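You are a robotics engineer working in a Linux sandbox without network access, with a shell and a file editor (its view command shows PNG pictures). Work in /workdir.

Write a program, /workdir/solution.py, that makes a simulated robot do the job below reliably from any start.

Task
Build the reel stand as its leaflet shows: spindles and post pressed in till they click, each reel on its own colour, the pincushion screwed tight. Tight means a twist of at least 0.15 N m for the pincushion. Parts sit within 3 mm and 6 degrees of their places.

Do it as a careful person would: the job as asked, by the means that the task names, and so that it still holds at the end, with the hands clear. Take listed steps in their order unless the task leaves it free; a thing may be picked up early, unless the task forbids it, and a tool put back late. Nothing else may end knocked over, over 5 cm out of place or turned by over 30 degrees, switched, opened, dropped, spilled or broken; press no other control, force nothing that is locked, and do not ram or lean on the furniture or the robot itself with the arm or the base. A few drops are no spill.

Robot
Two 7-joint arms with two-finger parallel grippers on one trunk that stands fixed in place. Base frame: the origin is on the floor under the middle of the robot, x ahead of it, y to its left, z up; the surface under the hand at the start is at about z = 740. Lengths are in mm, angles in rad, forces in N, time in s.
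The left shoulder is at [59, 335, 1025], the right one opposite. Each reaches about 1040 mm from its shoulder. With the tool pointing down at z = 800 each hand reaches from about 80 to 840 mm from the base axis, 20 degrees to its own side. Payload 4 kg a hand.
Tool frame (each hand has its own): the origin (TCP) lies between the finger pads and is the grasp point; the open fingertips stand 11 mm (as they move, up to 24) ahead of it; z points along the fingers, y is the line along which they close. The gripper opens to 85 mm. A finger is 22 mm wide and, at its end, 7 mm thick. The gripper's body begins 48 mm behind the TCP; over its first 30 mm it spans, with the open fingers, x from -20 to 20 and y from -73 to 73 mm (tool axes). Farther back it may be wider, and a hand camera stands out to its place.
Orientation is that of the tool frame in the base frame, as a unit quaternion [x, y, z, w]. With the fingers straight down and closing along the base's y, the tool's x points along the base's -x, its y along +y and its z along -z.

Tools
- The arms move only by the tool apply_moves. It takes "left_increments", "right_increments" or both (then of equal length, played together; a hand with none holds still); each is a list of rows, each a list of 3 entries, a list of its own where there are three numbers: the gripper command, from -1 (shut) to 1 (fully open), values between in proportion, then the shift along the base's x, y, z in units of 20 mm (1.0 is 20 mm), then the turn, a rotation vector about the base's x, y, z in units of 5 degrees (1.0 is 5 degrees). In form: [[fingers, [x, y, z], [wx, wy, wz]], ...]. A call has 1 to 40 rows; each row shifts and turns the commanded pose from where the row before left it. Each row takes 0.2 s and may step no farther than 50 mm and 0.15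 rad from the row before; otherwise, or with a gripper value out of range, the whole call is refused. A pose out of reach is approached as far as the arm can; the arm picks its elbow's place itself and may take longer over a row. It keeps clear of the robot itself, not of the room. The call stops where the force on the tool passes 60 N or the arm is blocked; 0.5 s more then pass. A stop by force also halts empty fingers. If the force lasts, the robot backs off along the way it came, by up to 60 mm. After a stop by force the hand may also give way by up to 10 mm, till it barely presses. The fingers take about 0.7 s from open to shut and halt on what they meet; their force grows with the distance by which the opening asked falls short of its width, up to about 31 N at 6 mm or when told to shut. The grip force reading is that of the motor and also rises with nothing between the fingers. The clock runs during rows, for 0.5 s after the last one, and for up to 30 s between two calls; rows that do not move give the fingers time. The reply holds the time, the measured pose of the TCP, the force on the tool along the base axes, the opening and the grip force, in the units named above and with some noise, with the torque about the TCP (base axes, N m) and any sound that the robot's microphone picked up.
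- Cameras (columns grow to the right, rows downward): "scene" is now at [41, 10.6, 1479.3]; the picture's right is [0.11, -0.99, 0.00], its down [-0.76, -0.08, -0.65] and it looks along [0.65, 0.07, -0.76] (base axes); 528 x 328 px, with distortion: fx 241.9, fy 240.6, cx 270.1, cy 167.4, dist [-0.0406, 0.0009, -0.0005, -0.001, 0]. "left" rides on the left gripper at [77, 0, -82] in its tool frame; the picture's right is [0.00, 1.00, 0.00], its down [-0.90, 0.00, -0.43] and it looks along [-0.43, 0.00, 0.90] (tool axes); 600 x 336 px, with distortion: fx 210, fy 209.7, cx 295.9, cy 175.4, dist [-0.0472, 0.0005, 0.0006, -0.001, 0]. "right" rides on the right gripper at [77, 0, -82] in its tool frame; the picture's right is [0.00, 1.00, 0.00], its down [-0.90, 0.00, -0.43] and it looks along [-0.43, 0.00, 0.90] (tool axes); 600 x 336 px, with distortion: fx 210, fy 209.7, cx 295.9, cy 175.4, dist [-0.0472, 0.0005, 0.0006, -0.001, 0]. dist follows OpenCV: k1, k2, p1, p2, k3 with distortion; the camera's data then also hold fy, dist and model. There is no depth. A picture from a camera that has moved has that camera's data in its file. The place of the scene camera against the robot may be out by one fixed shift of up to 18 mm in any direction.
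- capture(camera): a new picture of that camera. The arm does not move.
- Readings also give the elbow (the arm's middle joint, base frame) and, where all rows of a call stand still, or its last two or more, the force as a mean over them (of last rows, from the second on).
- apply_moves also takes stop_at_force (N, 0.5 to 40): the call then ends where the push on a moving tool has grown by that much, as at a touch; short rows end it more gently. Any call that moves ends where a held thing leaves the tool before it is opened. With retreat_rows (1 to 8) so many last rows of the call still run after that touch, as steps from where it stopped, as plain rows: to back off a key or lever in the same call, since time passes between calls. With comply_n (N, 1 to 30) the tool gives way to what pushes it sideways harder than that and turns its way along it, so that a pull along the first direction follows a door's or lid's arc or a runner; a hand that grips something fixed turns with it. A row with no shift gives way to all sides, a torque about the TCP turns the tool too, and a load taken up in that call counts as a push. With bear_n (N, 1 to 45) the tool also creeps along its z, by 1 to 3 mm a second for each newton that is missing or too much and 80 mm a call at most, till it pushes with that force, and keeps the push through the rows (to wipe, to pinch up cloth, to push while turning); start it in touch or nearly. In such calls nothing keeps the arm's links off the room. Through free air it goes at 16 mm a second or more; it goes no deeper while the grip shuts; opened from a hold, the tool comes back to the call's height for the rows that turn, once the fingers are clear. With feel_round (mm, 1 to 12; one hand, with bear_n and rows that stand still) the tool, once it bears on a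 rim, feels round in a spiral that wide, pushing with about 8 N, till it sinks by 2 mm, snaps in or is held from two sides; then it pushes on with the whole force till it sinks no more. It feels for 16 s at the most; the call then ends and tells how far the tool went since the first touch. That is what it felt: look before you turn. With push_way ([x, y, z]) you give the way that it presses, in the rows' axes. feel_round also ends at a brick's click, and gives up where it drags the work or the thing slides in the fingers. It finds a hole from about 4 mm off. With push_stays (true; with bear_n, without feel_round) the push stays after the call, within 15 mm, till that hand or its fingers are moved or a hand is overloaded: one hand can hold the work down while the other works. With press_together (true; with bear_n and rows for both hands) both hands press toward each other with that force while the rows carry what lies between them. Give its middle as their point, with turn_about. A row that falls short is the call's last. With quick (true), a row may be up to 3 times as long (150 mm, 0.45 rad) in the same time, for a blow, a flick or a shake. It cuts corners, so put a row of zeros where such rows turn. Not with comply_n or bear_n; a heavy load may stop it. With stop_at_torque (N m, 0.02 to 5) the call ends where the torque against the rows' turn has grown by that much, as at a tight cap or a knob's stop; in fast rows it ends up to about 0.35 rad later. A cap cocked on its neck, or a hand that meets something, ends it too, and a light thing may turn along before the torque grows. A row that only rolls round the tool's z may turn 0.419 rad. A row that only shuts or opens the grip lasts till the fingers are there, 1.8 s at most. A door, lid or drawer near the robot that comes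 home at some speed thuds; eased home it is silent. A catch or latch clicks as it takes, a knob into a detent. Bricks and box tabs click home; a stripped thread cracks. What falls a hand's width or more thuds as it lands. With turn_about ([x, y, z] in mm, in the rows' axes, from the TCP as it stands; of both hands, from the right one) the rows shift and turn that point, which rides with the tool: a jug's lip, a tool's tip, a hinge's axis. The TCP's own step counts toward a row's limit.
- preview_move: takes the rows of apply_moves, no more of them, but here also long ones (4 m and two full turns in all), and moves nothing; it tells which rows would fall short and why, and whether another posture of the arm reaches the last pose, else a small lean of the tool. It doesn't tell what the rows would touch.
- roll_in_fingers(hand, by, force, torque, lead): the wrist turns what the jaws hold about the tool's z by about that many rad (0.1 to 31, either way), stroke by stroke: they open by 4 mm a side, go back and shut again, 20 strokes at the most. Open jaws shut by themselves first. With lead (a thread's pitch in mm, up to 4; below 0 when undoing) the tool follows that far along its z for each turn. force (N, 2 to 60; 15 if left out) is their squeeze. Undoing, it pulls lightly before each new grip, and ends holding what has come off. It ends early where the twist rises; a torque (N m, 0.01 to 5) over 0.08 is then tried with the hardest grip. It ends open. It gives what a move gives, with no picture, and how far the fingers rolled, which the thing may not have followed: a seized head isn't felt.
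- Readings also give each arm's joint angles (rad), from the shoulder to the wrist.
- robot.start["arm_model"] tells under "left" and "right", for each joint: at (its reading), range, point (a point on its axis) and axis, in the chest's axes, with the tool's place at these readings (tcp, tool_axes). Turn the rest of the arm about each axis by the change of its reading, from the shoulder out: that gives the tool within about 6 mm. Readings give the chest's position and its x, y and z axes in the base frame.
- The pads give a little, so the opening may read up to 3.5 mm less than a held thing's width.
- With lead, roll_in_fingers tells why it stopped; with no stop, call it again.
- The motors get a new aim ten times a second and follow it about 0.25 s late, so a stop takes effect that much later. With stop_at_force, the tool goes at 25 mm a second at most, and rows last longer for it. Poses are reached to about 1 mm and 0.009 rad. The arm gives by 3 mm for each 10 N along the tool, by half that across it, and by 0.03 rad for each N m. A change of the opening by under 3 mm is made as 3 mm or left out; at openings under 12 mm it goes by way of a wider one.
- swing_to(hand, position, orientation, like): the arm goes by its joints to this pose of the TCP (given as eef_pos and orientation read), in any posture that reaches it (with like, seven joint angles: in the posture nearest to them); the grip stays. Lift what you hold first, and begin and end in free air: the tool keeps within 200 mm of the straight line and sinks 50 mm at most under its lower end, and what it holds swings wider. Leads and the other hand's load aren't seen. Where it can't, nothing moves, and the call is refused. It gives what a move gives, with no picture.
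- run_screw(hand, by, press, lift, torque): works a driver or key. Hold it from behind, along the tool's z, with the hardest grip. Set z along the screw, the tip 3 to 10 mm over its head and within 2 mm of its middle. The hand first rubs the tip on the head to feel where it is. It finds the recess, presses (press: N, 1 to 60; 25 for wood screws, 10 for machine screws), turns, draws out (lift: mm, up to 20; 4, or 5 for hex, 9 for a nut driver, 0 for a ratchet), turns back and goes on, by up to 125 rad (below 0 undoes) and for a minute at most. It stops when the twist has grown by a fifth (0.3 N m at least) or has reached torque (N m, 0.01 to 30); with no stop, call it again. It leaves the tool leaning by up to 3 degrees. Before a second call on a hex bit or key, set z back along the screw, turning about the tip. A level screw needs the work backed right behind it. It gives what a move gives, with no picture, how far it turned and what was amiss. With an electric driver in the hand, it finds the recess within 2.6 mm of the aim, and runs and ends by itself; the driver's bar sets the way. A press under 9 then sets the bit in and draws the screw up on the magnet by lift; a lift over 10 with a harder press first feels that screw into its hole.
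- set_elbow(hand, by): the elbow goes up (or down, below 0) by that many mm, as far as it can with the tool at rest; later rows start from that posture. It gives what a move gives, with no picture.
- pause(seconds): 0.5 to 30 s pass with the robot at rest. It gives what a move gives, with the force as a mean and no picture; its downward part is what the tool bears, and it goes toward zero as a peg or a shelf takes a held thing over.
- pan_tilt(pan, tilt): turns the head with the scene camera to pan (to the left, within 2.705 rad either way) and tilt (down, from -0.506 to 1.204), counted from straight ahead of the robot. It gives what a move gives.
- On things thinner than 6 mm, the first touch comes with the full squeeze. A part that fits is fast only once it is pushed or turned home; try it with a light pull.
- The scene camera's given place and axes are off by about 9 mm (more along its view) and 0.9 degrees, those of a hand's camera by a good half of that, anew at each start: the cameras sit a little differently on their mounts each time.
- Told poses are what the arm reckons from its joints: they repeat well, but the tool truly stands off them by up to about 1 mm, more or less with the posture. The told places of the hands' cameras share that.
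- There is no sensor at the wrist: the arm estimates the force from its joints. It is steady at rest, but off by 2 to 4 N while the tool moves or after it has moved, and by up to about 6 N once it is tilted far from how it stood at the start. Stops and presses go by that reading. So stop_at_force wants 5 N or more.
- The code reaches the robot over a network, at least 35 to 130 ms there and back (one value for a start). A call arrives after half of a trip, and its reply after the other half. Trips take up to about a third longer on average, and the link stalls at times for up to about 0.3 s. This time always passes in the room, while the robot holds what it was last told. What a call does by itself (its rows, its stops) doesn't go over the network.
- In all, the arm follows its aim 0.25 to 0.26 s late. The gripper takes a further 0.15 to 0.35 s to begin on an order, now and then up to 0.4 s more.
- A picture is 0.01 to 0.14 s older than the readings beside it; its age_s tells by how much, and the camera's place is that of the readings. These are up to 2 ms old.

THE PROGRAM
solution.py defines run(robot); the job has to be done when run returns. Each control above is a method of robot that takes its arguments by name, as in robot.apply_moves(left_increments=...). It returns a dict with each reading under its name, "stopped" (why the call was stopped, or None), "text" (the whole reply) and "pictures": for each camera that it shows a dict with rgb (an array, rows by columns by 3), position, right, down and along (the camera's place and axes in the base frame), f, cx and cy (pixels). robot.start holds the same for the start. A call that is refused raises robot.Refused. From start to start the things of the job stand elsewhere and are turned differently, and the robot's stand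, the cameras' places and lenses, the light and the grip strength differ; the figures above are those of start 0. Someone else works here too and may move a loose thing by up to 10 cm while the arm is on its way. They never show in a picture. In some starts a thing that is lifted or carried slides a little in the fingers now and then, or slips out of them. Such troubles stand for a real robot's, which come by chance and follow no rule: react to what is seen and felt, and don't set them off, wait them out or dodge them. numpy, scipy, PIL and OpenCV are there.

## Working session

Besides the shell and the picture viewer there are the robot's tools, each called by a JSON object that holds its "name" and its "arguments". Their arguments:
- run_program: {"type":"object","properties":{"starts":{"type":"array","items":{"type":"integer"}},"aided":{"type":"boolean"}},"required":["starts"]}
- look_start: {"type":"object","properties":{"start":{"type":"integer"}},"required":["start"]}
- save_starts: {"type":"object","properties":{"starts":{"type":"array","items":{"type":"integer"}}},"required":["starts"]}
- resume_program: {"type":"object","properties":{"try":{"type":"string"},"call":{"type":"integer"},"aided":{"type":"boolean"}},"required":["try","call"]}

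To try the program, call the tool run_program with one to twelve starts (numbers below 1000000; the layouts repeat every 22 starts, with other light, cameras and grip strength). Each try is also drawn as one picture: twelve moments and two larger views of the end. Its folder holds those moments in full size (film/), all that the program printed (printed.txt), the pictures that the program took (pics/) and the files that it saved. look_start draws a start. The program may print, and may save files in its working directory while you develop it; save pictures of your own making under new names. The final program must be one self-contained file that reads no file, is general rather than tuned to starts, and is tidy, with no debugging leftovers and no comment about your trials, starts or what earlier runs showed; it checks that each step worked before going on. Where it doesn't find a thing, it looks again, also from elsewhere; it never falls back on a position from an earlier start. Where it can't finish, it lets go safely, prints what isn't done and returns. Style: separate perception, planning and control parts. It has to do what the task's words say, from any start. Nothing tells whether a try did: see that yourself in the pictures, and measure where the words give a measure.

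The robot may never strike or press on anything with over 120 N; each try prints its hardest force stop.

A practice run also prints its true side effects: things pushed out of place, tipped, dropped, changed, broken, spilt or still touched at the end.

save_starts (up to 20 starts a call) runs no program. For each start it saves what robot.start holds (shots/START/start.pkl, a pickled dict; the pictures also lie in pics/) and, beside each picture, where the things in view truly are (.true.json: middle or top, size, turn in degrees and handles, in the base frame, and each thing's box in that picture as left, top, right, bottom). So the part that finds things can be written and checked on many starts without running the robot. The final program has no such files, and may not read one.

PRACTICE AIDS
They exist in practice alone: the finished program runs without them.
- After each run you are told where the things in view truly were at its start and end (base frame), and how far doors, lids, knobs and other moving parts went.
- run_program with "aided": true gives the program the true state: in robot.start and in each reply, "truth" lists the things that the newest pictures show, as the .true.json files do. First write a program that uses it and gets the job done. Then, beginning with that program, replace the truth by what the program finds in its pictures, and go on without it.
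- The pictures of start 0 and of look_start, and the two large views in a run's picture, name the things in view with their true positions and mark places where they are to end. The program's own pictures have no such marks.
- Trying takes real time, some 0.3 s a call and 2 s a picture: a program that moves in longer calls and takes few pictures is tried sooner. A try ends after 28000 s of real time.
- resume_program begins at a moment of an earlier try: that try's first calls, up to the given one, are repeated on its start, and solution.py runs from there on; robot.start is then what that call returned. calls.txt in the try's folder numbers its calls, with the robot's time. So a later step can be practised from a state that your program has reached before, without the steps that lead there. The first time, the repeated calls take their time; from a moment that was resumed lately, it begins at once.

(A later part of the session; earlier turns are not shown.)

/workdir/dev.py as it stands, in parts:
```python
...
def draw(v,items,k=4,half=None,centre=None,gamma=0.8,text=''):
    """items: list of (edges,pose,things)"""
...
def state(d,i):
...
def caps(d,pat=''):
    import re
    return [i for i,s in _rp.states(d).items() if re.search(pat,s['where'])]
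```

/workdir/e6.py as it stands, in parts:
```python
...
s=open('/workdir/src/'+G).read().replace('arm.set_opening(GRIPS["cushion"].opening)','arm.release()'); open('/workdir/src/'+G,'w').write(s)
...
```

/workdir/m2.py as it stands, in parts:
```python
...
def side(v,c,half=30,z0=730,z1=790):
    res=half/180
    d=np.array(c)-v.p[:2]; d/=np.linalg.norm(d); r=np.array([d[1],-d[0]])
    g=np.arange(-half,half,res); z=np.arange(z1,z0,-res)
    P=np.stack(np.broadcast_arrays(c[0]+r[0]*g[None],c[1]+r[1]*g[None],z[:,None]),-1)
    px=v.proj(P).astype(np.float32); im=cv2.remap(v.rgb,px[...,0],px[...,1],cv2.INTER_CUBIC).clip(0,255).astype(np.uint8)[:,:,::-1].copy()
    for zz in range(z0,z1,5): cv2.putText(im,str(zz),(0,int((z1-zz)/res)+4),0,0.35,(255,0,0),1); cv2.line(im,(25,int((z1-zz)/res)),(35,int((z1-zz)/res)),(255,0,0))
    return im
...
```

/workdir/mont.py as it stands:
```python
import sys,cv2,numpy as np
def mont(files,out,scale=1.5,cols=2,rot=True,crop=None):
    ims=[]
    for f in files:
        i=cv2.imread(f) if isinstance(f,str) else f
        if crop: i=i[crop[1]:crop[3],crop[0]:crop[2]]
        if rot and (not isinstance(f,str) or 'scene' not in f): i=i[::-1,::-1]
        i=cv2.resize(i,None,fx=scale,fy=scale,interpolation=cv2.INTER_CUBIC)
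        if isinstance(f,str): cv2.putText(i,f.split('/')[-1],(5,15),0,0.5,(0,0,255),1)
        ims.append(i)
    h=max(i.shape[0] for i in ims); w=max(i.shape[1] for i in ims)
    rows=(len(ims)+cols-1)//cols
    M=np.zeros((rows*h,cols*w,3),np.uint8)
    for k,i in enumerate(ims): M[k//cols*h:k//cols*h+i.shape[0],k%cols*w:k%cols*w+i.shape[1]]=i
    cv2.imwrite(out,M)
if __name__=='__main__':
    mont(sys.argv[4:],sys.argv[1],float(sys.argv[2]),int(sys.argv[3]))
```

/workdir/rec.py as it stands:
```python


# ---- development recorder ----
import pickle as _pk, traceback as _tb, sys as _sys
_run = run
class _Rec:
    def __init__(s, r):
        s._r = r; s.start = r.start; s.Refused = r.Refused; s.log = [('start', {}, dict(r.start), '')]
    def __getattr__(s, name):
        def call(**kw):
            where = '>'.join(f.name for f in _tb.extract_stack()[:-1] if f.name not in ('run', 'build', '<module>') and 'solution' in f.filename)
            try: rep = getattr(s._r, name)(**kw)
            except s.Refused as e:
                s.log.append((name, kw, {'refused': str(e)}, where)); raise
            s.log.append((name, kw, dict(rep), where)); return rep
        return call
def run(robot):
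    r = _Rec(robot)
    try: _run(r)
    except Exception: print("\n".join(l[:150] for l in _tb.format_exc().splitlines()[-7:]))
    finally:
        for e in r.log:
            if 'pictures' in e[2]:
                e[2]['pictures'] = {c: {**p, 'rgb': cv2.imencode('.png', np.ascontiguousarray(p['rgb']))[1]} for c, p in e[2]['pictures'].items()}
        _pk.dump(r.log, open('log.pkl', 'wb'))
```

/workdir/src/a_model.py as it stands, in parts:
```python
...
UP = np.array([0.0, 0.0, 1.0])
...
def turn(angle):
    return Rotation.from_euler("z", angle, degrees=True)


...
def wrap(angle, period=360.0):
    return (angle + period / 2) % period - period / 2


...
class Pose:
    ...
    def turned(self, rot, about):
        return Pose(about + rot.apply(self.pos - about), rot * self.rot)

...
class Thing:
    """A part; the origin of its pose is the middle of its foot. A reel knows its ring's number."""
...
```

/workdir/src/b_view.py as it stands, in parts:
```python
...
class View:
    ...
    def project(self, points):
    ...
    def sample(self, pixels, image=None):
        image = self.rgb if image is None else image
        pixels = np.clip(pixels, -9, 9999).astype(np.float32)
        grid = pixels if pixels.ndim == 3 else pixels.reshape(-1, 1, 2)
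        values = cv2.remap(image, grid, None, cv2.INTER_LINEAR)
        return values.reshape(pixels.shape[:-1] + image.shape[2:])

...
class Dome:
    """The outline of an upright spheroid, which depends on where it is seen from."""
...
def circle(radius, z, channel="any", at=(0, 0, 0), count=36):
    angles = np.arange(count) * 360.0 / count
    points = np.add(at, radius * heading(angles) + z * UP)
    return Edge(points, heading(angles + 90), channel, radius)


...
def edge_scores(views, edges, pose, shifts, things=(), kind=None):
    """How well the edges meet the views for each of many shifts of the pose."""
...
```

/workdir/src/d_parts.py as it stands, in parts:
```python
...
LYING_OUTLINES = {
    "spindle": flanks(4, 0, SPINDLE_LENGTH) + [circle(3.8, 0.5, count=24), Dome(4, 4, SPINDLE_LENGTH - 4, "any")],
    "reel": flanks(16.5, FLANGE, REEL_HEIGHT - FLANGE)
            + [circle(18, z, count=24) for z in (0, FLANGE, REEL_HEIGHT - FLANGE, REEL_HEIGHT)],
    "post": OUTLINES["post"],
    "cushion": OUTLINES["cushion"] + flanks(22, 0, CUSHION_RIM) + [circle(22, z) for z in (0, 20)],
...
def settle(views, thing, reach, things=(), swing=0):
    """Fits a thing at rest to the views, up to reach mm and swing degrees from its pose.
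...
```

```bash
cd /workdir && (python replay.py 028_start19 028_start21 & python replay.py 028_start20; wait) 2>&1 | grep -v '^0'; cat > t26.py <<'E'
from dev import *
import dev
T={'19':[(797,49,-111),(729,-76,19),(707,80,-157),(770,-10,48)],'20':[(740,117,15),(689,335,-149),(793,168,56),(727,217,176)],'21':[(776,-47,31),(731,160,-132),(694,156,-173)]}
ims=[]; cases=[]
for k,ts in T.items():
    d='028_start'+k; S=[state(d,i) for i in caps(d,'_go>look_from')]
    for x,y,yaw in ts:
        c=np.array([x,y,750.]); s=S[-1]; t=min([t for t in s.loose if t.lies],key=lambda t:np.linalg.norm(t.middle-c))
        views=sorted([q.v for q in S],key=lambda v:np.linalg.norm((v.camera(150*UP)-c)[:2]))[:3]
        p,m=settle(views,t,12,s.things,10); t=Thing('spindle',p)
        cases.append((k,x,y,yaw,views,t,[o for o in s.things if not o.lies],m))
pickle.dump([(k,x,y,yaw,[(v.rgb,v.camera.pos,v.axes) for v in vs][:0]) for k,x,y,yaw,vs,*_ in cases],open('/tmp/x','wb'))
def ends(ch,r,z): return [circle(r,z,ch,count=24),Dome(4,4,71,ch)]
def endscore(views,t,pose,E):
    a=pose.rot.apply(UP); b=np.cross(UP,a)
    sh=np.array([u*a+w*b for u in np.arange(-2,2.1,0.25) for w in (-0.5,0,0.5)])
    return sum(edge_scores([v],[e],pose,sh,[],'spindle').max() for v in views for e in E)
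for k,x,y,yaw,views,t,things,m in cases:
    top=np.degrees(np.arctan2(*t.pose.rot.apply(UP)[1::-1])); flip=t.pose.turned(turn(180),t.middle)
    sg=1 if abs(wrap(top-(yaw-90)))<90 else -1
    good,bad=(t.pose,flip) if sg>0 else (flip,t.pose)
    out=[]
    for E in (ends('any',3.8,0.5),ends('yellow',3.8,0.5),ends('green',3.8,0.5),ends('brass',3.8,0.5)):
        out.append(' '.join(f'{100*(endscore([v],t,good,E)-endscore([v],t,bad,E)):3.0f}' for v in views))
    print(k,x,y,f'{wrap(top-yaw):.0f} m{m:.2f}',' | '.join(out))
    for z in(0,75): ims.append(draw(views[0],[([e for e in LYING_OUTLINES['spindle']],good,[Thing('spindle',good)])][:0],k=6,half=11,centre=views[0].project(good(z*UP)),text=f'{x} {z}',gamma=0.7))
mont(ims,'v/a.png',1,12,rot=False)
E
python t26.py
```

```text
replayed only 138 141
replayed only 146 148
replayed only 128 131
19 797 49 -90 m0.88  -6   1  -2 |  26  33  23 |  16  28  11 |  35  35  38
19 729 -76 94 m0.60  -6 -10  -6 | -19 -23 -33 | -25 -27 -39 | -19 -24 -11
19 707 80 -92 m0.69 -13 -17 -13 |   1  12  30 |  -5  26  32 | -36   3  27
19 770 -10 89 m0.76 -18 -15 -19 | -45 -58 -55 |  -4 -25 -13 | -67 -66 -62
20 740 117 90 m0.49   2  -1   3 | -15   1 -27 |  41  16 -13 | -18  -5 -33
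20 689 335 -89 m0.71  -2  20  -3 | -23  14   1 | -35  25  -1 |  -8  25  27
20 793 168 90 m0.73   5  -8  -1 | -12 -22 -19 | -30 -13   0 | -36 -42 -35
20 727 217 -90 m0.77 -11  -5   2 | -10   3  12 |  -9   9   9 |  -5  23  44
21 776 -47 90 m0.43 -16  -7  11 |  22  29  29 |  10   4  25 |  -0   4  10
21 731 160 -90 m0.74   0  -1 -12 |  18  13 -12 |   8   2  -3 |  -1  -1 -16
21 694 156 -90 m0.81  20  18  -4 |  18   4  21 |  36  28  29 |   7   8  15
```

View /workdir/v/a.png

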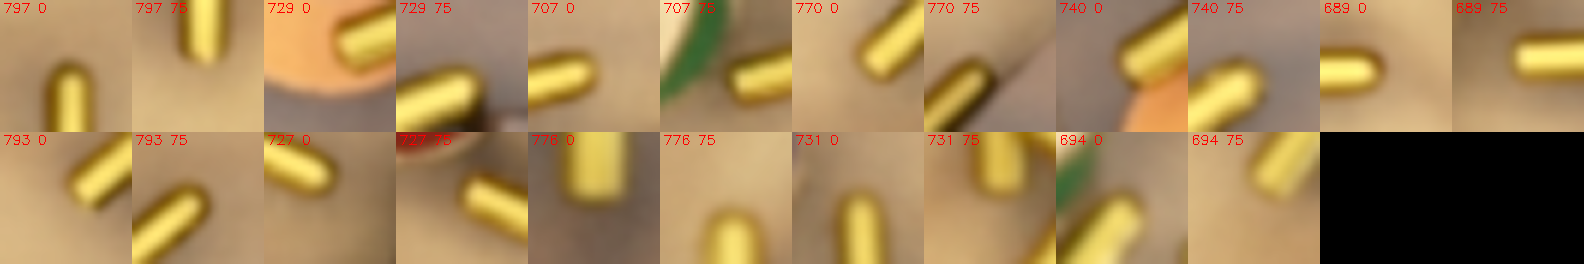

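```bash
cd /workdir && cat > t27.py <<'E'
from dev import *
T={'19':[(797,49),(729,-76),(707,80),(770,-10)],'20':[(740,117),(689,335),(793,168),(727,217)],'21':[(776,-47),(731,160),(694,156)]}
ims=[]
def prof(v,pose,offs,u):
    P=np.array([[[0,o,z] for z in u] for o in offs],float)
    return v.sample(v.project(pose(P)))
def edge(p,u):
    g=np.maximum(-np.diff(p),0)**3; um=(u[1:]+u[:-1])/2
    return (g*um).sum()/(g.sum()+1e-12)
for k,ts in T.items():
    d='028_start'+k; S=[state(d,i) for i in caps(d,'_go>look_from')]
    for x,y in ts:
        c=np.array([x,y,750.]); s=S[-1]; t=min([t for t in s.loose if t.lies],key=lambda t:np.linalg.norm(t.middle-c))
        views=sorted([q.v for q in S],key=lambda v:np.linalg.norm((v.camera(150*UP)-c)[:2]))[:3]
        p,m=settle(views,t,12,s.things,10); t=Thing('spindle',p)
        good=p.turned(turn(180),t.middle); u=np.arange(68,81,0.25); A=[];B=[];C=[]
        for v in views:
            f=[]
            for pose in(good,p):
                mid=prof(v,pose,[-0.7,0,0.7],u).mean(0); side=prof(v,pose,[-3,-2.4,2.4,3],u).mean(0)
                wide=prof(v,pose,np.arange(-3,3.1,0.5),u).mean(0)
                f.append([edge(-mid[:,2],u)-edge(-side[:,2],u),edge(-wide[:,2],u)-edge(wide[:,1],u),edge(mid[:,1],u)-edge(side[:,1],u)])
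                if v is views[0]: ims.append(cv2.resize((255*np.clip(prof(v,pose,np.arange(-7,7,0.25),u),0,1)).astype(np.uint8)[:,:,::-1],None,fx=2.4,fy=2.4))
            dlt=np.subtract(*f); A.append(dlt[0]);B.append(dlt[1]);C.append(dlt[2])
        print(k,x,y,np.round(A,1),np.round(B,1),np.round(C,1),[int(np.linalg.norm((v.camera.pos-t.middle)[:2])) for v in views])
mont(ims,'v/a.png',1,12,rot=False)
E
python t27.py
```

```text
19 797 49 [-1.4 -0.2 -0.2] [0.6 0.4 0.3] [-3.3 -0.4  2.5] [13, 12, 14]
19 729 -76 [-0.3  2.1  1.8] [1.2 0.9 1.2] [-7.  -3.2 -6.8] [11, 12, 11]
19 707 80 [1.7 5.2 5. ] [ 0.5 -1.5 -1.2] [4.2 2.  0.7] [15, 17, 18]
19 770 -10 [ 0.2  0.1 -0.2] [0.4 0.6 0.4] [ 2.4 -0.2 -0.3] [21, 21, 23]
20 740 117 [0.8 0.7 0.2] [0.7 0.6 0.3] [ 0.4  1.5 -0.4] [14, 14, 15]
20 689 335 [ 0.4  0.4 -0.4] [0.9 0.3 0.6] [0.8 0.9 1.9] [12, 14, 14]
20 793 168 [-0.6 -0.2  0.8] [0.6 0.9 0.5] [-0.6  1.8  1.5] [11, 13, 12]
20 727 217 [-0.  -0.8 -0.4] [0.7 0.1 0.4] [-0.3  0.2 -1.3] [10, 12, 14]
21 776 -47 [ 0.6  0.2 -0.1] [0.3 0.4 0.7] [ 0.5  0.2 -0.2] [14, 16, 16]
21 731 160 [ 0.6  0.2 -0. ] [0.4 0.6 0.9] [1.1 1.7 1. ] [14, 14, 15]
21 694 156 [ 0.3 -0.1 -0.6] [ 0.3  0.3 -5.1] [ 0.4 -0.3 -1. ] [14, 17, 21]
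```

View /workdir/v/a.png

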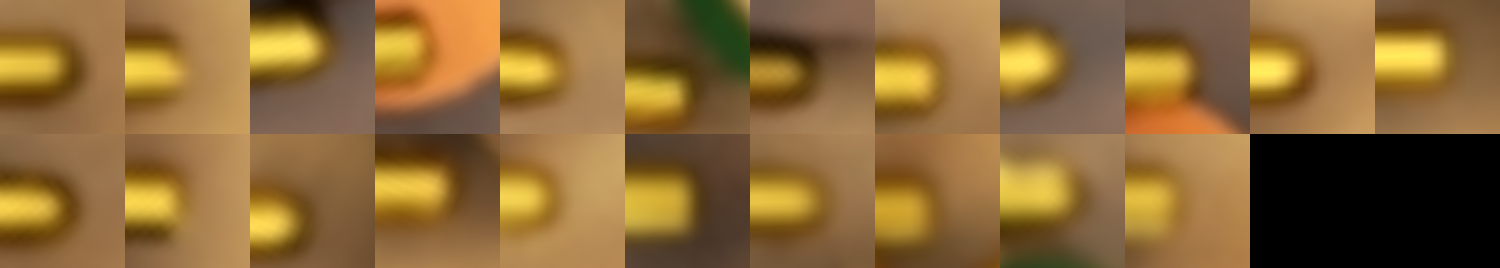

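```bash
cd /workdir && ls && wc -l src/* && cat build.sh && cat src/a_model.py src/b_view.py
```

```text
build.sh
cal0_left.npy
cal0_right.npy
cal1.py
calobs.pkl
dev.py
drops.py
e1.py
e2.py
e3.py
e4.py
e5.py
e6.py
ed.py
explore.py
lg.py
m2.py
m3.py
mont.py
mounts.pkl
o1.txt
o2.txt
pics
rec.py
replay.py
resume.py
runs
shots
show.py
solution.py
src
src_v1
start0
t1.py
t10.py
t11.py
t12.py
t13.py
t14.py
t15.py
t16.py
t17.py
t18.py
t19.py
t2.py
t20.py
t21.py
t22.py
t23.py
t24.py
t25.py
t26.py
t27.py
t3.py
t4.py
t5.py
t6.py
t7.py
t8.py
t9.py
tt.py
v
vis.py
x1.py
x2.py
x3.py
x4.py
  238 src/a_model.py
  267 src/b_view.py
  138 src/c_find.py
  334 src/d_parts.py
  223 src/e_plan.py
   93 src/e_up.py
  157 src/f_arm.py
  456 src/g_job.py
 1906 total
#!/bin/bash
# build.sh [final|bare] [extra.py]
cd /workdir; cat src/[a-z]_*.py > solution.py
if [ "$1" = final ]; then sed -i '/# DEBUG$/d' solution.py; elif [ "$1" != bare ]; then [ -n "$1" ] && cat $1 >> solution.py; cat rec.py >> solution.py; fi
python -c "import solution" && wc -l solution.py
"""Builds the reel stand: spindles, reels, post, bobbin disc, bobbins, pincushion.

Lengths are in mm and angles in degrees unless a name says otherwise. The file has four parts:
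the shapes of things and hands, perception, planning and control.
"""
from collections import Counter
from copy import copy
from dataclasses import dataclass, field, replace
from functools import cache, cached_property, partial
from itertools import product

import cv2
import numpy as np
from scipy import ndimage
from scipy.optimize import least_squares, linear_sum_assignment
from scipy.spatial.transform import Rotation

# ======================================================================================
# Shapes
# ======================================================================================

UP = np.array([0.0, 0.0, 1.0])
TABLE_Z = 740.0
BASE_TOP = 22.0
TENON_TOP = 37.0
HOLE_FLOOR = 8.5
HOLE_CIRCLE = 78.0
PIN_CIRCLE = 38.0
RACK_TOP = 26.0
RACK_FLOOR = 6.0
RACK_PITCH = 40.0
SPINDLE_LENGTH = 75.0
REEL_HEIGHT = 46.0
FLANGE = 4.0
POST_SHOULDER = 95.0
POST_NECK = 115.0
POST_HEIGHT = 129.0
DISC_PLATE = 8.0
DISC_HEIGHT = 23.5
BOBBIN_HEIGHT = 11.5
CUSHION_RIM = 25.0
CUSHION_HEIGHT = 41.0
CUSHION_SEAT = 118.3
THREAD_LENGTH = 7.5
THREAD_LEAD = 1.25


def heading(angle):
    """Level unit vector(s) at that angle from the x axis."""
    angle = np.radians(angle)
    return np.stack([np.cos(angle), np.sin(angle), np.zeros_like(angle)], -1)


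def turn(angle):
    return Rotation.from_euler("z", angle, degrees=True)


def tipping(axis):
    """The shortest turn that brings the vertical onto an axis."""
    normal = np.cross(UP, axis)
    sine = np.linalg.norm(normal)
    return Rotation.from_rotvec(normal / (sine + 1e-12) * np.arctan2(sine, axis[2]))


def wrap(angle, period=360.0):
    return (angle + period / 2) % period - period / 2


@dataclass(frozen=True)
class Pose:
    pos: np.ndarray
    rot: Rotation = field(default_factory=Rotation.identity)

    def __call__(self, points):
        return np.asarray(points, float) @ self.rot.as_matrix().T + self.pos

    def __mul__(self, other):
        return Pose(self(other.pos), self.rot * other.rot)

    def inv(self):
        return Pose(-self.rot.inv().apply(self.pos), self.rot.inv())

    def shifted(self, by):
        return Pose(self.pos + by, self.rot)

    def turned(self, rot, about):
        return Pose(about + rot.apply(self.pos - about), rot * self.rot)

    @property
    def yaw(self):
        x_axis = self.rot.apply([1, 0, 0])
        return np.degrees(np.arctan2(x_axis[1], x_axis[0]))

    @property
    def tilt(self):
        return np.degrees(np.arccos(np.clip(self.rot.apply(UP)[2], -1, 1)))


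def upright(pos, yaw=0.0):
    return Pose(np.array(pos, float), turn(yaw))


@dataclass(frozen=True)
class Solid:
    """An upright cylinder (one half width) or box (two) in a thing's own frame."""
    half: tuple
    low: float
    high: float
    at: tuple = (0.0, 0.0)

    def distance(self, points):
        flat = np.abs(points[..., :2] - self.at)
        if len(self.half) == 1:
            flat = np.linalg.norm(flat, axis=-1, keepdims=True)
        height = np.maximum(self.low - points[..., 2:], points[..., 2:] - self.high)
        out = np.concatenate([flat - self.half, height], -1)
        return np.linalg.norm(np.maximum(out, 0), axis=-1) + np.minimum(out.max(-1), 0)

    def cuts(self, points, eye):
        """Which lines of sight from the points to an eye pass through the solid."""
        middle = np.array([*self.at, (self.low + self.high) / 2])
        half = np.array([self.half[0], self.half[-1], (self.high - self.low) / 2]) - 0.15
        start, sight = points - middle, eye - points + 1e-9
        ends = np.stack([(-half - start) / sight, (half - start) / sight])
        enter = np.maximum(ends.min(0).max(-1), 1.5 / np.linalg.norm(sight, axis=-1))
        leave = np.minimum(ends.max(0).min(-1), 1)
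        if len(self.half) == 2:
            return enter < leave
        start, sight = start[:, :2], sight[:, :2]
        closest = np.clip(-(start * sight).sum(1) / (sight * sight).sum(1), enter, leave)
        return (enter < leave) & (np.linalg.norm(start + closest[:, None] * sight, axis=1) < half[0])


PINS = PIN_CIRCLE * heading(np.arange(4) * 90.0)
HOLES = HOLE_CIRCLE * heading(np.arange(6) * 60.0)
SOLIDS = {
    "base": [Solid((105,), 0, BASE_TOP), Solid((8, 8), BASE_TOP, TENON_TOP)],
    "rack": [Solid((122, 20), 0, RACK_TOP)],
    "spindle": [Solid((4,), 1, SPINDLE_LENGTH - 4), Solid((0.5,), 0, SPINDLE_LENGTH)],
    "reel": [Solid((18,), 0, FLANGE), Solid((16.5,), FLANGE, REEL_HEIGHT - FLANGE),
             Solid((18,), REEL_HEIGHT - FLANGE, REEL_HEIGHT)],
    "post": [Solid((14, 14), 0, POST_SHOULDER), Solid((8, 8), POST_SHOULDER, POST_NECK - 1.5),
             Solid((3.8,), POST_NECK - 1.5, POST_HEIGHT)],
    "disc": [Solid((52,), 0, DISC_PLATE), Solid((14, 14), DISC_PLATE, DISC_HEIGHT)]
            + [Solid((2.5,), DISC_PLATE, DISC_HEIGHT, tuple(pin[:2])) for pin in PINS],
    "bobbin": [Solid((10.5,), 0, BOBBIN_HEIGHT)],
    "cushion": [Solid((22,), 0, CUSHION_RIM), Solid((18,), CUSHION_RIM, 34),
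                Solid((12,), 34, CUSHION_HEIGHT)],
}


@dataclass(eq=False)
class Thing:
    """A part; the origin of its pose is the middle of its foot. A reel knows its ring's number."""
    kind: str
    pose: Pose
    ring: int = -1

    def distance(self, points):
        local = self.pose.inv()(points)
        return np.min([solid.distance(local) for solid in SOLIDS[self.kind]], 0)

    def hides(self, points, eye):
        inverse = self.pose.inv()
        points, eye = inverse(points), inverse(eye)
        return np.any([solid.cuts(points, eye) for solid in SOLIDS[self.kind]], 0)

    @property
    def height(self):
        return max(solid.high for solid in SOLIDS[self.kind])

    @property
    def radius(self):
        return np.linalg.norm(SOLIDS[self.kind][0].half)

    @property
    def lies(self):
        return self.pose.tilt > 45

    @property
    def middle(self):
        return self.pose(self.height / 2 * UP)

    @property
    def top(self):
        return self.middle + self.radius * UP if self.lies else self.pose(self.height * UP)


def lying(kind, place, yaw):
    """A thing on its side, with its middle over a place and its top toward yaw."""
    thing = Thing(kind, Pose(place, turn(yaw) * Rotation.from_euler("y", 90, degrees=True)))
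    thing.pose = thing.pose.shifted(place - thing.middle + SOLIDS[kind][0].half[0] * UP)
    return thing


PAD_MIDDLE = np.array([0.0, 0.0, 5.5])
CAMERA_PLACE = np.array([77.0, 0.0, -82.0])
CAMERA_AXIS = np.array([-0.43, 0.0, 0.9])


def finger_advance(opening):
    """How far the fingers stand ahead of their fully open place."""
    return min(13.3, np.sqrt(57.15 ** 2 - (opening / 2 - 4.9) ** 2) - 43.05)


def fingertips(opening):
    """The two corners of the pads' front edge, seen along the line on which they close."""
    return np.array([[x, 0, 11 + finger_advance(opening)] for x in (-11, 11)])


def block(front, back, steps):
    """Points filling a block between two faces (half width in x, least y, most y, z)."""
    u, v, w = np.meshgrid(np.linspace(-1, 1, steps[0]), np.linspace(0, 1, steps[1]),
                          np.linspace(0, 1, steps[2]))
    half, y0, y1, z = (np.outer(1 - w.ravel(), front) + np.outer(w.ravel(), back)).T
    return np.stack([u.ravel() * half, y0 + v.ravel() * (y1 - y0), z], -1)


def finger_blocks(opening):
    """The links of both fingers as clouds of points in the tool frame."""
    y, z = opening / 2, finger_advance(opening)
    links = [block((11, y, y + 7.5, z + 11), (11, y, y + 7.5, z - 27), (5, 2, 7)),
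             block((8, y + 7, y + 13, z + 1), (8, y + 7, y + 15, z - 22), (3, 2, 4)),
             block((14, y + 1, y + 16, z - 26), (14, y + 1, y + 32, z - 42), (4, 4, 3)),
             block((20, y + 1, y + 14, z - 30), (20, 7, 22, -80), (5, 3, 7)),
             block((14, y + 14, y + 32, z - 36), (14, 48, 72, -85), (4, 3, 6))]
    return [link * [1, side, 1] for link in links for side in (1, -1)]


@cache
def hand_points(opening):
    """Fingers, palm, wrist and camera as one cloud of points in the tool frame."""
    palm = block((20, -40, 40, -50), (38, -45, 45, -90), (5, 7, 4))
    wrist = block((42, -42, 42, -90), (50, -50, 50, -320), (5, 5, 10))
    camera = block((18, -25, 25, -72), (18, -25, 25, -110), (3, 4, 3)) + [80, 0, 0]
    return np.vstack(finger_blocks(opening) + [palm, wrist, camera])


# ======================================================================================
# Perception: pictures, edges and the fitting of outlines
# ======================================================================================

WOOD = np.array([0.75, 0.57, 0.34])
CHANNELS = {
    "any": lambda rgb: rgb,
    "light": lambda rgb: rgb.mean(-1, keepdims=True),
    "dark": lambda rgb: -rgb.mean(-1, keepdims=True),
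    "blue": lambda rgb: rgb[..., 2:],
    "brass": lambda rgb: -rgb[..., 2:],
    "green": lambda rgb: rgb[..., 1:2],
    "yellow": lambda rgb: rgb[..., 1:2] - rgb[..., 2:],
    "vivid": lambda rgb: np.ptp(rgb, axis=-1, keepdims=True),
    "dull": lambda rgb: -np.ptp(rgb, axis=-1, keepdims=True),
    "pink": lambda rgb: np.minimum(rgb[..., :1] + rgb[..., 2:] - 2 * rgb[..., 1:2], 0.25),
    "wood": lambda rgb: -np.linalg.norm(rgb - WOOD, axis=-1, keepdims=True),
}


class View:
    """A hand camera's picture with the pose of the tool that carried it."""

    def __init__(self, picture, tool, opening, mount):
        self.tool, self.opening = tool, opening
        axes = np.array([picture["right"], picture["down"], picture["along"]], float).T
        self.told = Pose(np.array(picture["position"], float), Rotation.from_matrix(axes))
        self.focal = np.array([picture["f"], picture.get("fy", picture["f"])])
        self.centre = np.array([picture["cx"], picture["cy"]])
        self.dist = np.array(picture.get("dist", np.zeros(5)), float)
        self.rgb = cv2.GaussianBlur(np.asarray(picture["rgb"], np.float32) / 255, (0, 0), 0.6)
        self.set_mount(mount)
        self.balance()

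    def set_mount(self, mount):
        """Corrects the camera's told pose by a shift and a turn in its own axes."""
        self.camera = self.told * Pose(mount[:3], Rotation.from_rotvec(mount[3:]))
        self.axes = self.camera.rot.as_matrix()
        self.__dict__.pop("free", None)

    @cached_property
    def free(self):
        """1 where the picture isn't covered by the hand, else 0."""
        free = np.pad(np.ones(np.subtract(self.rgb.shape[:2], 4), np.float32), 2)
        for link in finger_blocks(self.opening) + [block((0, -40, 40, -60), (35, -40, 40, -66), (3, 9, 2))]:
            hull = cv2.convexHull(self.project(self.tool(link)).round().astype(np.int32))
            cv2.fillConvexPoly(free, hull, 0)
        return free

    def balance(self):
        """Takes out exposure and colour cast by the wood of the table."""
        pixels = self.project(plane(np.arange(520, 840, 5), np.arange(-450, 450, 5), TABLE_Z))
        rgb = self.sample(pixels)[self.sample(pixels, self.free) > 0.5] + 1e-3
        green, blue = rgb[:, 1] / rgb[:, 0], rgb[:, 2] / rgb[:, 0]
        wood = rgb[(abs(green - 0.76) < 0.14) & (abs(blue - 0.45) < 0.17) & (rgb[:, 0] > 0.35)]
        if len(wood) > 100:
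            self.rgb *= (WOOD / np.median(wood, 0)).astype(np.float32)

    def project(self, points):
        local = (points - self.camera.pos) @ self.axes
        depth = np.maximum(local[..., 2], 1)
        x, y = local[..., 0] / depth, local[..., 1] / depth
        r2 = np.minimum(x * x + y * y, 5)
        k1, k2, p1, p2, k3 = self.dist
        gain = 1 + r2 * (k1 + r2 * (k2 + r2 * k3))
        bent = np.stack([x * gain + 2 * p1 * x * y + p2 * (r2 + 2 * x * x),
                         y * gain + 2 * p2 * x * y + p1 * (r2 + 2 * y * y)], -1)
        return bent * self.focal + self.centre

    def sample(self, pixels, image=None):
        image = self.rgb if image is None else image
        pixels = np.clip(pixels, -9, 9999).astype(np.float32)
        grid = pixels if pixels.ndim == 3 else pixels.reshape(-1, 1, 2)
        values = cv2.remap(image, grid, None, cv2.INTER_LINEAR)
        return values.reshape(pixels.shape[:-1] + image.shape[2:])

    def shows(self, points, things=()):
        """Which of the points are in the picture and behind neither a finger nor a thing."""
        seen = self.sample(self.project(points), self.free) > 0.9
        for thing in things:
            seen &= ~thing.hides(points, self.camera.pos)
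        return seen


def plane(xs, ys, z):
    return np.stack(np.broadcast_arrays(xs[:, None], ys[None, :], z), -1).astype(float)


@dataclass
class Edge:
    """Points along an outline. Seen from above, the channel is higher to the left of it."""
    points: np.ndarray
    tangents: np.ndarray
    channel: str = "any"
    reach: float = np.inf

    def seen_from(self, eye):
        return self


@dataclass
class Dome:
    """The outline of an upright spheroid, which depends on where it is seen from."""
    radius: float
    rise: float
    z: float
    channel: str

    def seen_from(self, eye):
        half = np.array([self.radius, self.radius, self.rise])
        eye = (eye - self.z * UP) / half
        away = np.linalg.norm(eye)
        facing = tipping(eye)
        rim = circle(np.sqrt(1 - away ** -2), 1 / away)
        return Edge(facing.apply(rim.points) * half + self.z * UP, facing.apply(rim.tangents), self.channel)


@dataclass
class Flank:
    """One side of the outline of a cylinder, which depends on where it is seen from."""
    radius: float
    low: float
    high: float
    side: int
    channel: str

    def seen_from(self, eye):
        spread = np.arccos(min(self.radius / np.hypot(*eye[:2]), 1))
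        foot = self.radius * heading(np.degrees(np.arctan2(eye[1], eye[0]) + self.side * spread))
        return line(*[foot + self.low * UP, foot + self.high * UP][::self.side], self.channel, 16)


def flanks(radius, low, high, channel="any"):
    return [Flank(radius, low, high, side, channel) for side in (1, -1)]


def circle(radius, z, channel="any", at=(0, 0, 0), count=36):
    angles = np.arange(count) * 360.0 / count
    points = np.add(at, radius * heading(angles) + z * UP)
    return Edge(points, heading(angles + 90), channel, radius)


def line(start, end, channel="any", count=8):
    start, span = np.array(start, float), np.subtract(end, start)
    points = start + np.linspace(0.12, 0.88, count)[:, None] * span
    return Edge(points, np.tile(span / np.linalg.norm(span), (count, 1)), channel)


def corners(half, z):
    return np.array([[1, -1, 0], [1, 1, 0], [-1, 1, 0], [-1, -1, 0]]) * half + z * UP


def square(half, z, channel="any", count=8):
    ends = corners(half, z)
    return [line(ends[k - 1], ends[k], channel, count) for k in range(4)]


def uprights(half, low, high, count=10):
    return [line(a, b, count=count) for a, b in zip(corners(half, low), corners(half, high))]


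def in_sight(view, edges, pose, things):
    """The stretches of the edges that the view shows."""
    eye = pose.inv()(view.camera.pos)
    edges = [edge.seen_from(eye) for edge in edges]
    seen = view.shows(pose(np.vstack([edge.points for edge in edges])), things)
    parts = np.split(seen, np.cumsum([len(edge.points) for edge in edges])[:-1])
    return [replace(edge, points=edge.points[part], tangents=edge.tangents[part])
            for edge, part in zip(edges, parts) if part.any()]


def normals(view, points, tangents):
    """Pixels of the points and the directions, in the picture, to the right of the edge."""
    pixels = view.project(points)
    along = view.project(points + 0.1 * tangents) - pixels
    along /= np.linalg.norm(along, axis=-1, keepdims=True) + 1e-9
    return pixels, np.stack([-along[..., 1], along[..., 0]], -1)


def contrast(view, pixels, across, channel):
    """The step in the channel across an edge at these pixels."""
    step = CHANNELS[channel](view.sample(pixels - across)) \
        - CHANNELS[channel](view.sample(pixels + across))
    return np.linalg.norm(step, axis=-1) / np.sqrt(3) if channel == "any" else step[..., 0]


def trace(view, edges, pose, reach):
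    """Finds each edge point in the picture, up to reach mm across the edge."""
    found = []
    for edge in edges:
        points = pose(edge.points)
        pixels, across = normals(view, points, pose.rot.apply(edge.tangents))
        scale = view.focal[0] / np.linalg.norm(points.mean(0) - view.camera.pos)
        span = max(1.5, min(reach, edge.reach) * scale)
        steps = np.arange(-np.ceil(2 * span), np.ceil(2 * span) + 1) / 2
        probes = pixels[:, None] + across[:, None] * steps[:, None]
        strength = contrast(view, probes, across[:, None], edge.channel)
        left, mid, right = strength[:, :-2], strength[:, 1:-1], strength[:, 2:]
        peaks = np.where((mid >= left) & (mid > right), np.maximum(mid, 0), 0)
        best = (peaks * np.exp(-0.7 * (steps[1:-1] / span) ** 2)).argmax(1)
        left, mid, right, peak = (a[np.arange(len(best)), best] for a in (left, mid, right, peaks))
        shift = 0.25 * (right - left) / np.maximum(2 * mid - left - right, 1e-6)
        offset = steps[1:-1][best] + np.clip(shift, -0.25, 0.25)
        found.append((edge.points, pixels + across * offset[:, None], across,
                      np.clip((peak - 0.012) / 0.06, 0, 1)))
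    return [np.concatenate(column) for column in zip(*found)]


def play(shift=(0, 0, 0), swing=(0, 0, 0), axes=Rotation.identity()):
    """The ways a pose may be off: expected shifts and turns along and about the axes."""
    ways = np.kron(np.eye(2), axes.as_matrix().T) * np.r_[shift, np.radians(swing)][:, None]
    return ways[ways.any(1)]


def fit(views, edges, pose, ways, reach, things=(), kind=None, pivot=None):
    """Moves a pose till its edges lie on those in the views.

    Gives the pose and the share of the visible edge points that were met.
    """
    pivot = pose.pos if pivot is None else pivot

    def moved(x):
        twist = x @ ways
        return pose.turned(Rotation.from_rotvec(twist[3:]), pivot).shifted(twist[:3])

    def misses(x, traces):
        now = moved(x)
        return np.concatenate([((view.project(now(points)) - pixels) * across).sum(1)
                               for view, (points, pixels, across, _) in traces])

    x = np.zeros(len(ways))
    for span, spread in ((reach, 2.0), (reach / 2, 1.0), (reach / 4, 0.6), (0, 0.5)):
        now = moved(x)
        hiding = list(things) + ([Thing(kind, now)] if kind else [])
        seen = [(view, in_sight(view, edges, now, hiding)) for view in views]
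        traces = [(view, trace(view, part, now, span)) for view, part in seen if part]
        if sum(len(found[0]) for _, found in traces) < 8:
            return pose, 0.0
        strength = np.concatenate([found[3] for _, found in traces])
        for _ in range(5):
            miss = misses(x, traces)
            slope = np.stack([misses(x + 1e-3 * e, traces) - miss for e in np.eye(len(x))], 1) * 1e3
            weight = strength / (1 + (miss / spread) ** 2) / spread ** 2
            x = x - np.linalg.solve(slope.T * weight @ slope + np.eye(len(x)),
                                    slope.T * weight @ miss + x)
    return moved(x), float(np.mean(strength * (abs(misses(x, traces)) < 1)))


def edge_scores(views, edges, pose, shifts, things=(), kind=None):
    """How well the edges meet the views for each of many shifts of the pose."""
    total, count = np.zeros(len(shifts)), 0
    hiding = list(things) + ([Thing(kind, pose)] if kind else [])
    for view in views:
        for edge in in_sight(view, edges, pose, hiding):
            points = pose(edge.points) + shifts[:, None]
            pixels, across = normals(view, points, pose.rot.apply(edge.tangents))
            total += np.clip(contrast(view, pixels, across, edge.channel), -0.1, 0.1).sum(1)
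            count += len(edge.points)
    return 10 * total / max(count, 8)


def around(reach, step=1.0):
    """Level shifts on a grid."""
    steps = np.arange(-reach, reach + step / 2, step)
    return plane(steps, steps, 0).reshape(-1, 3)
```

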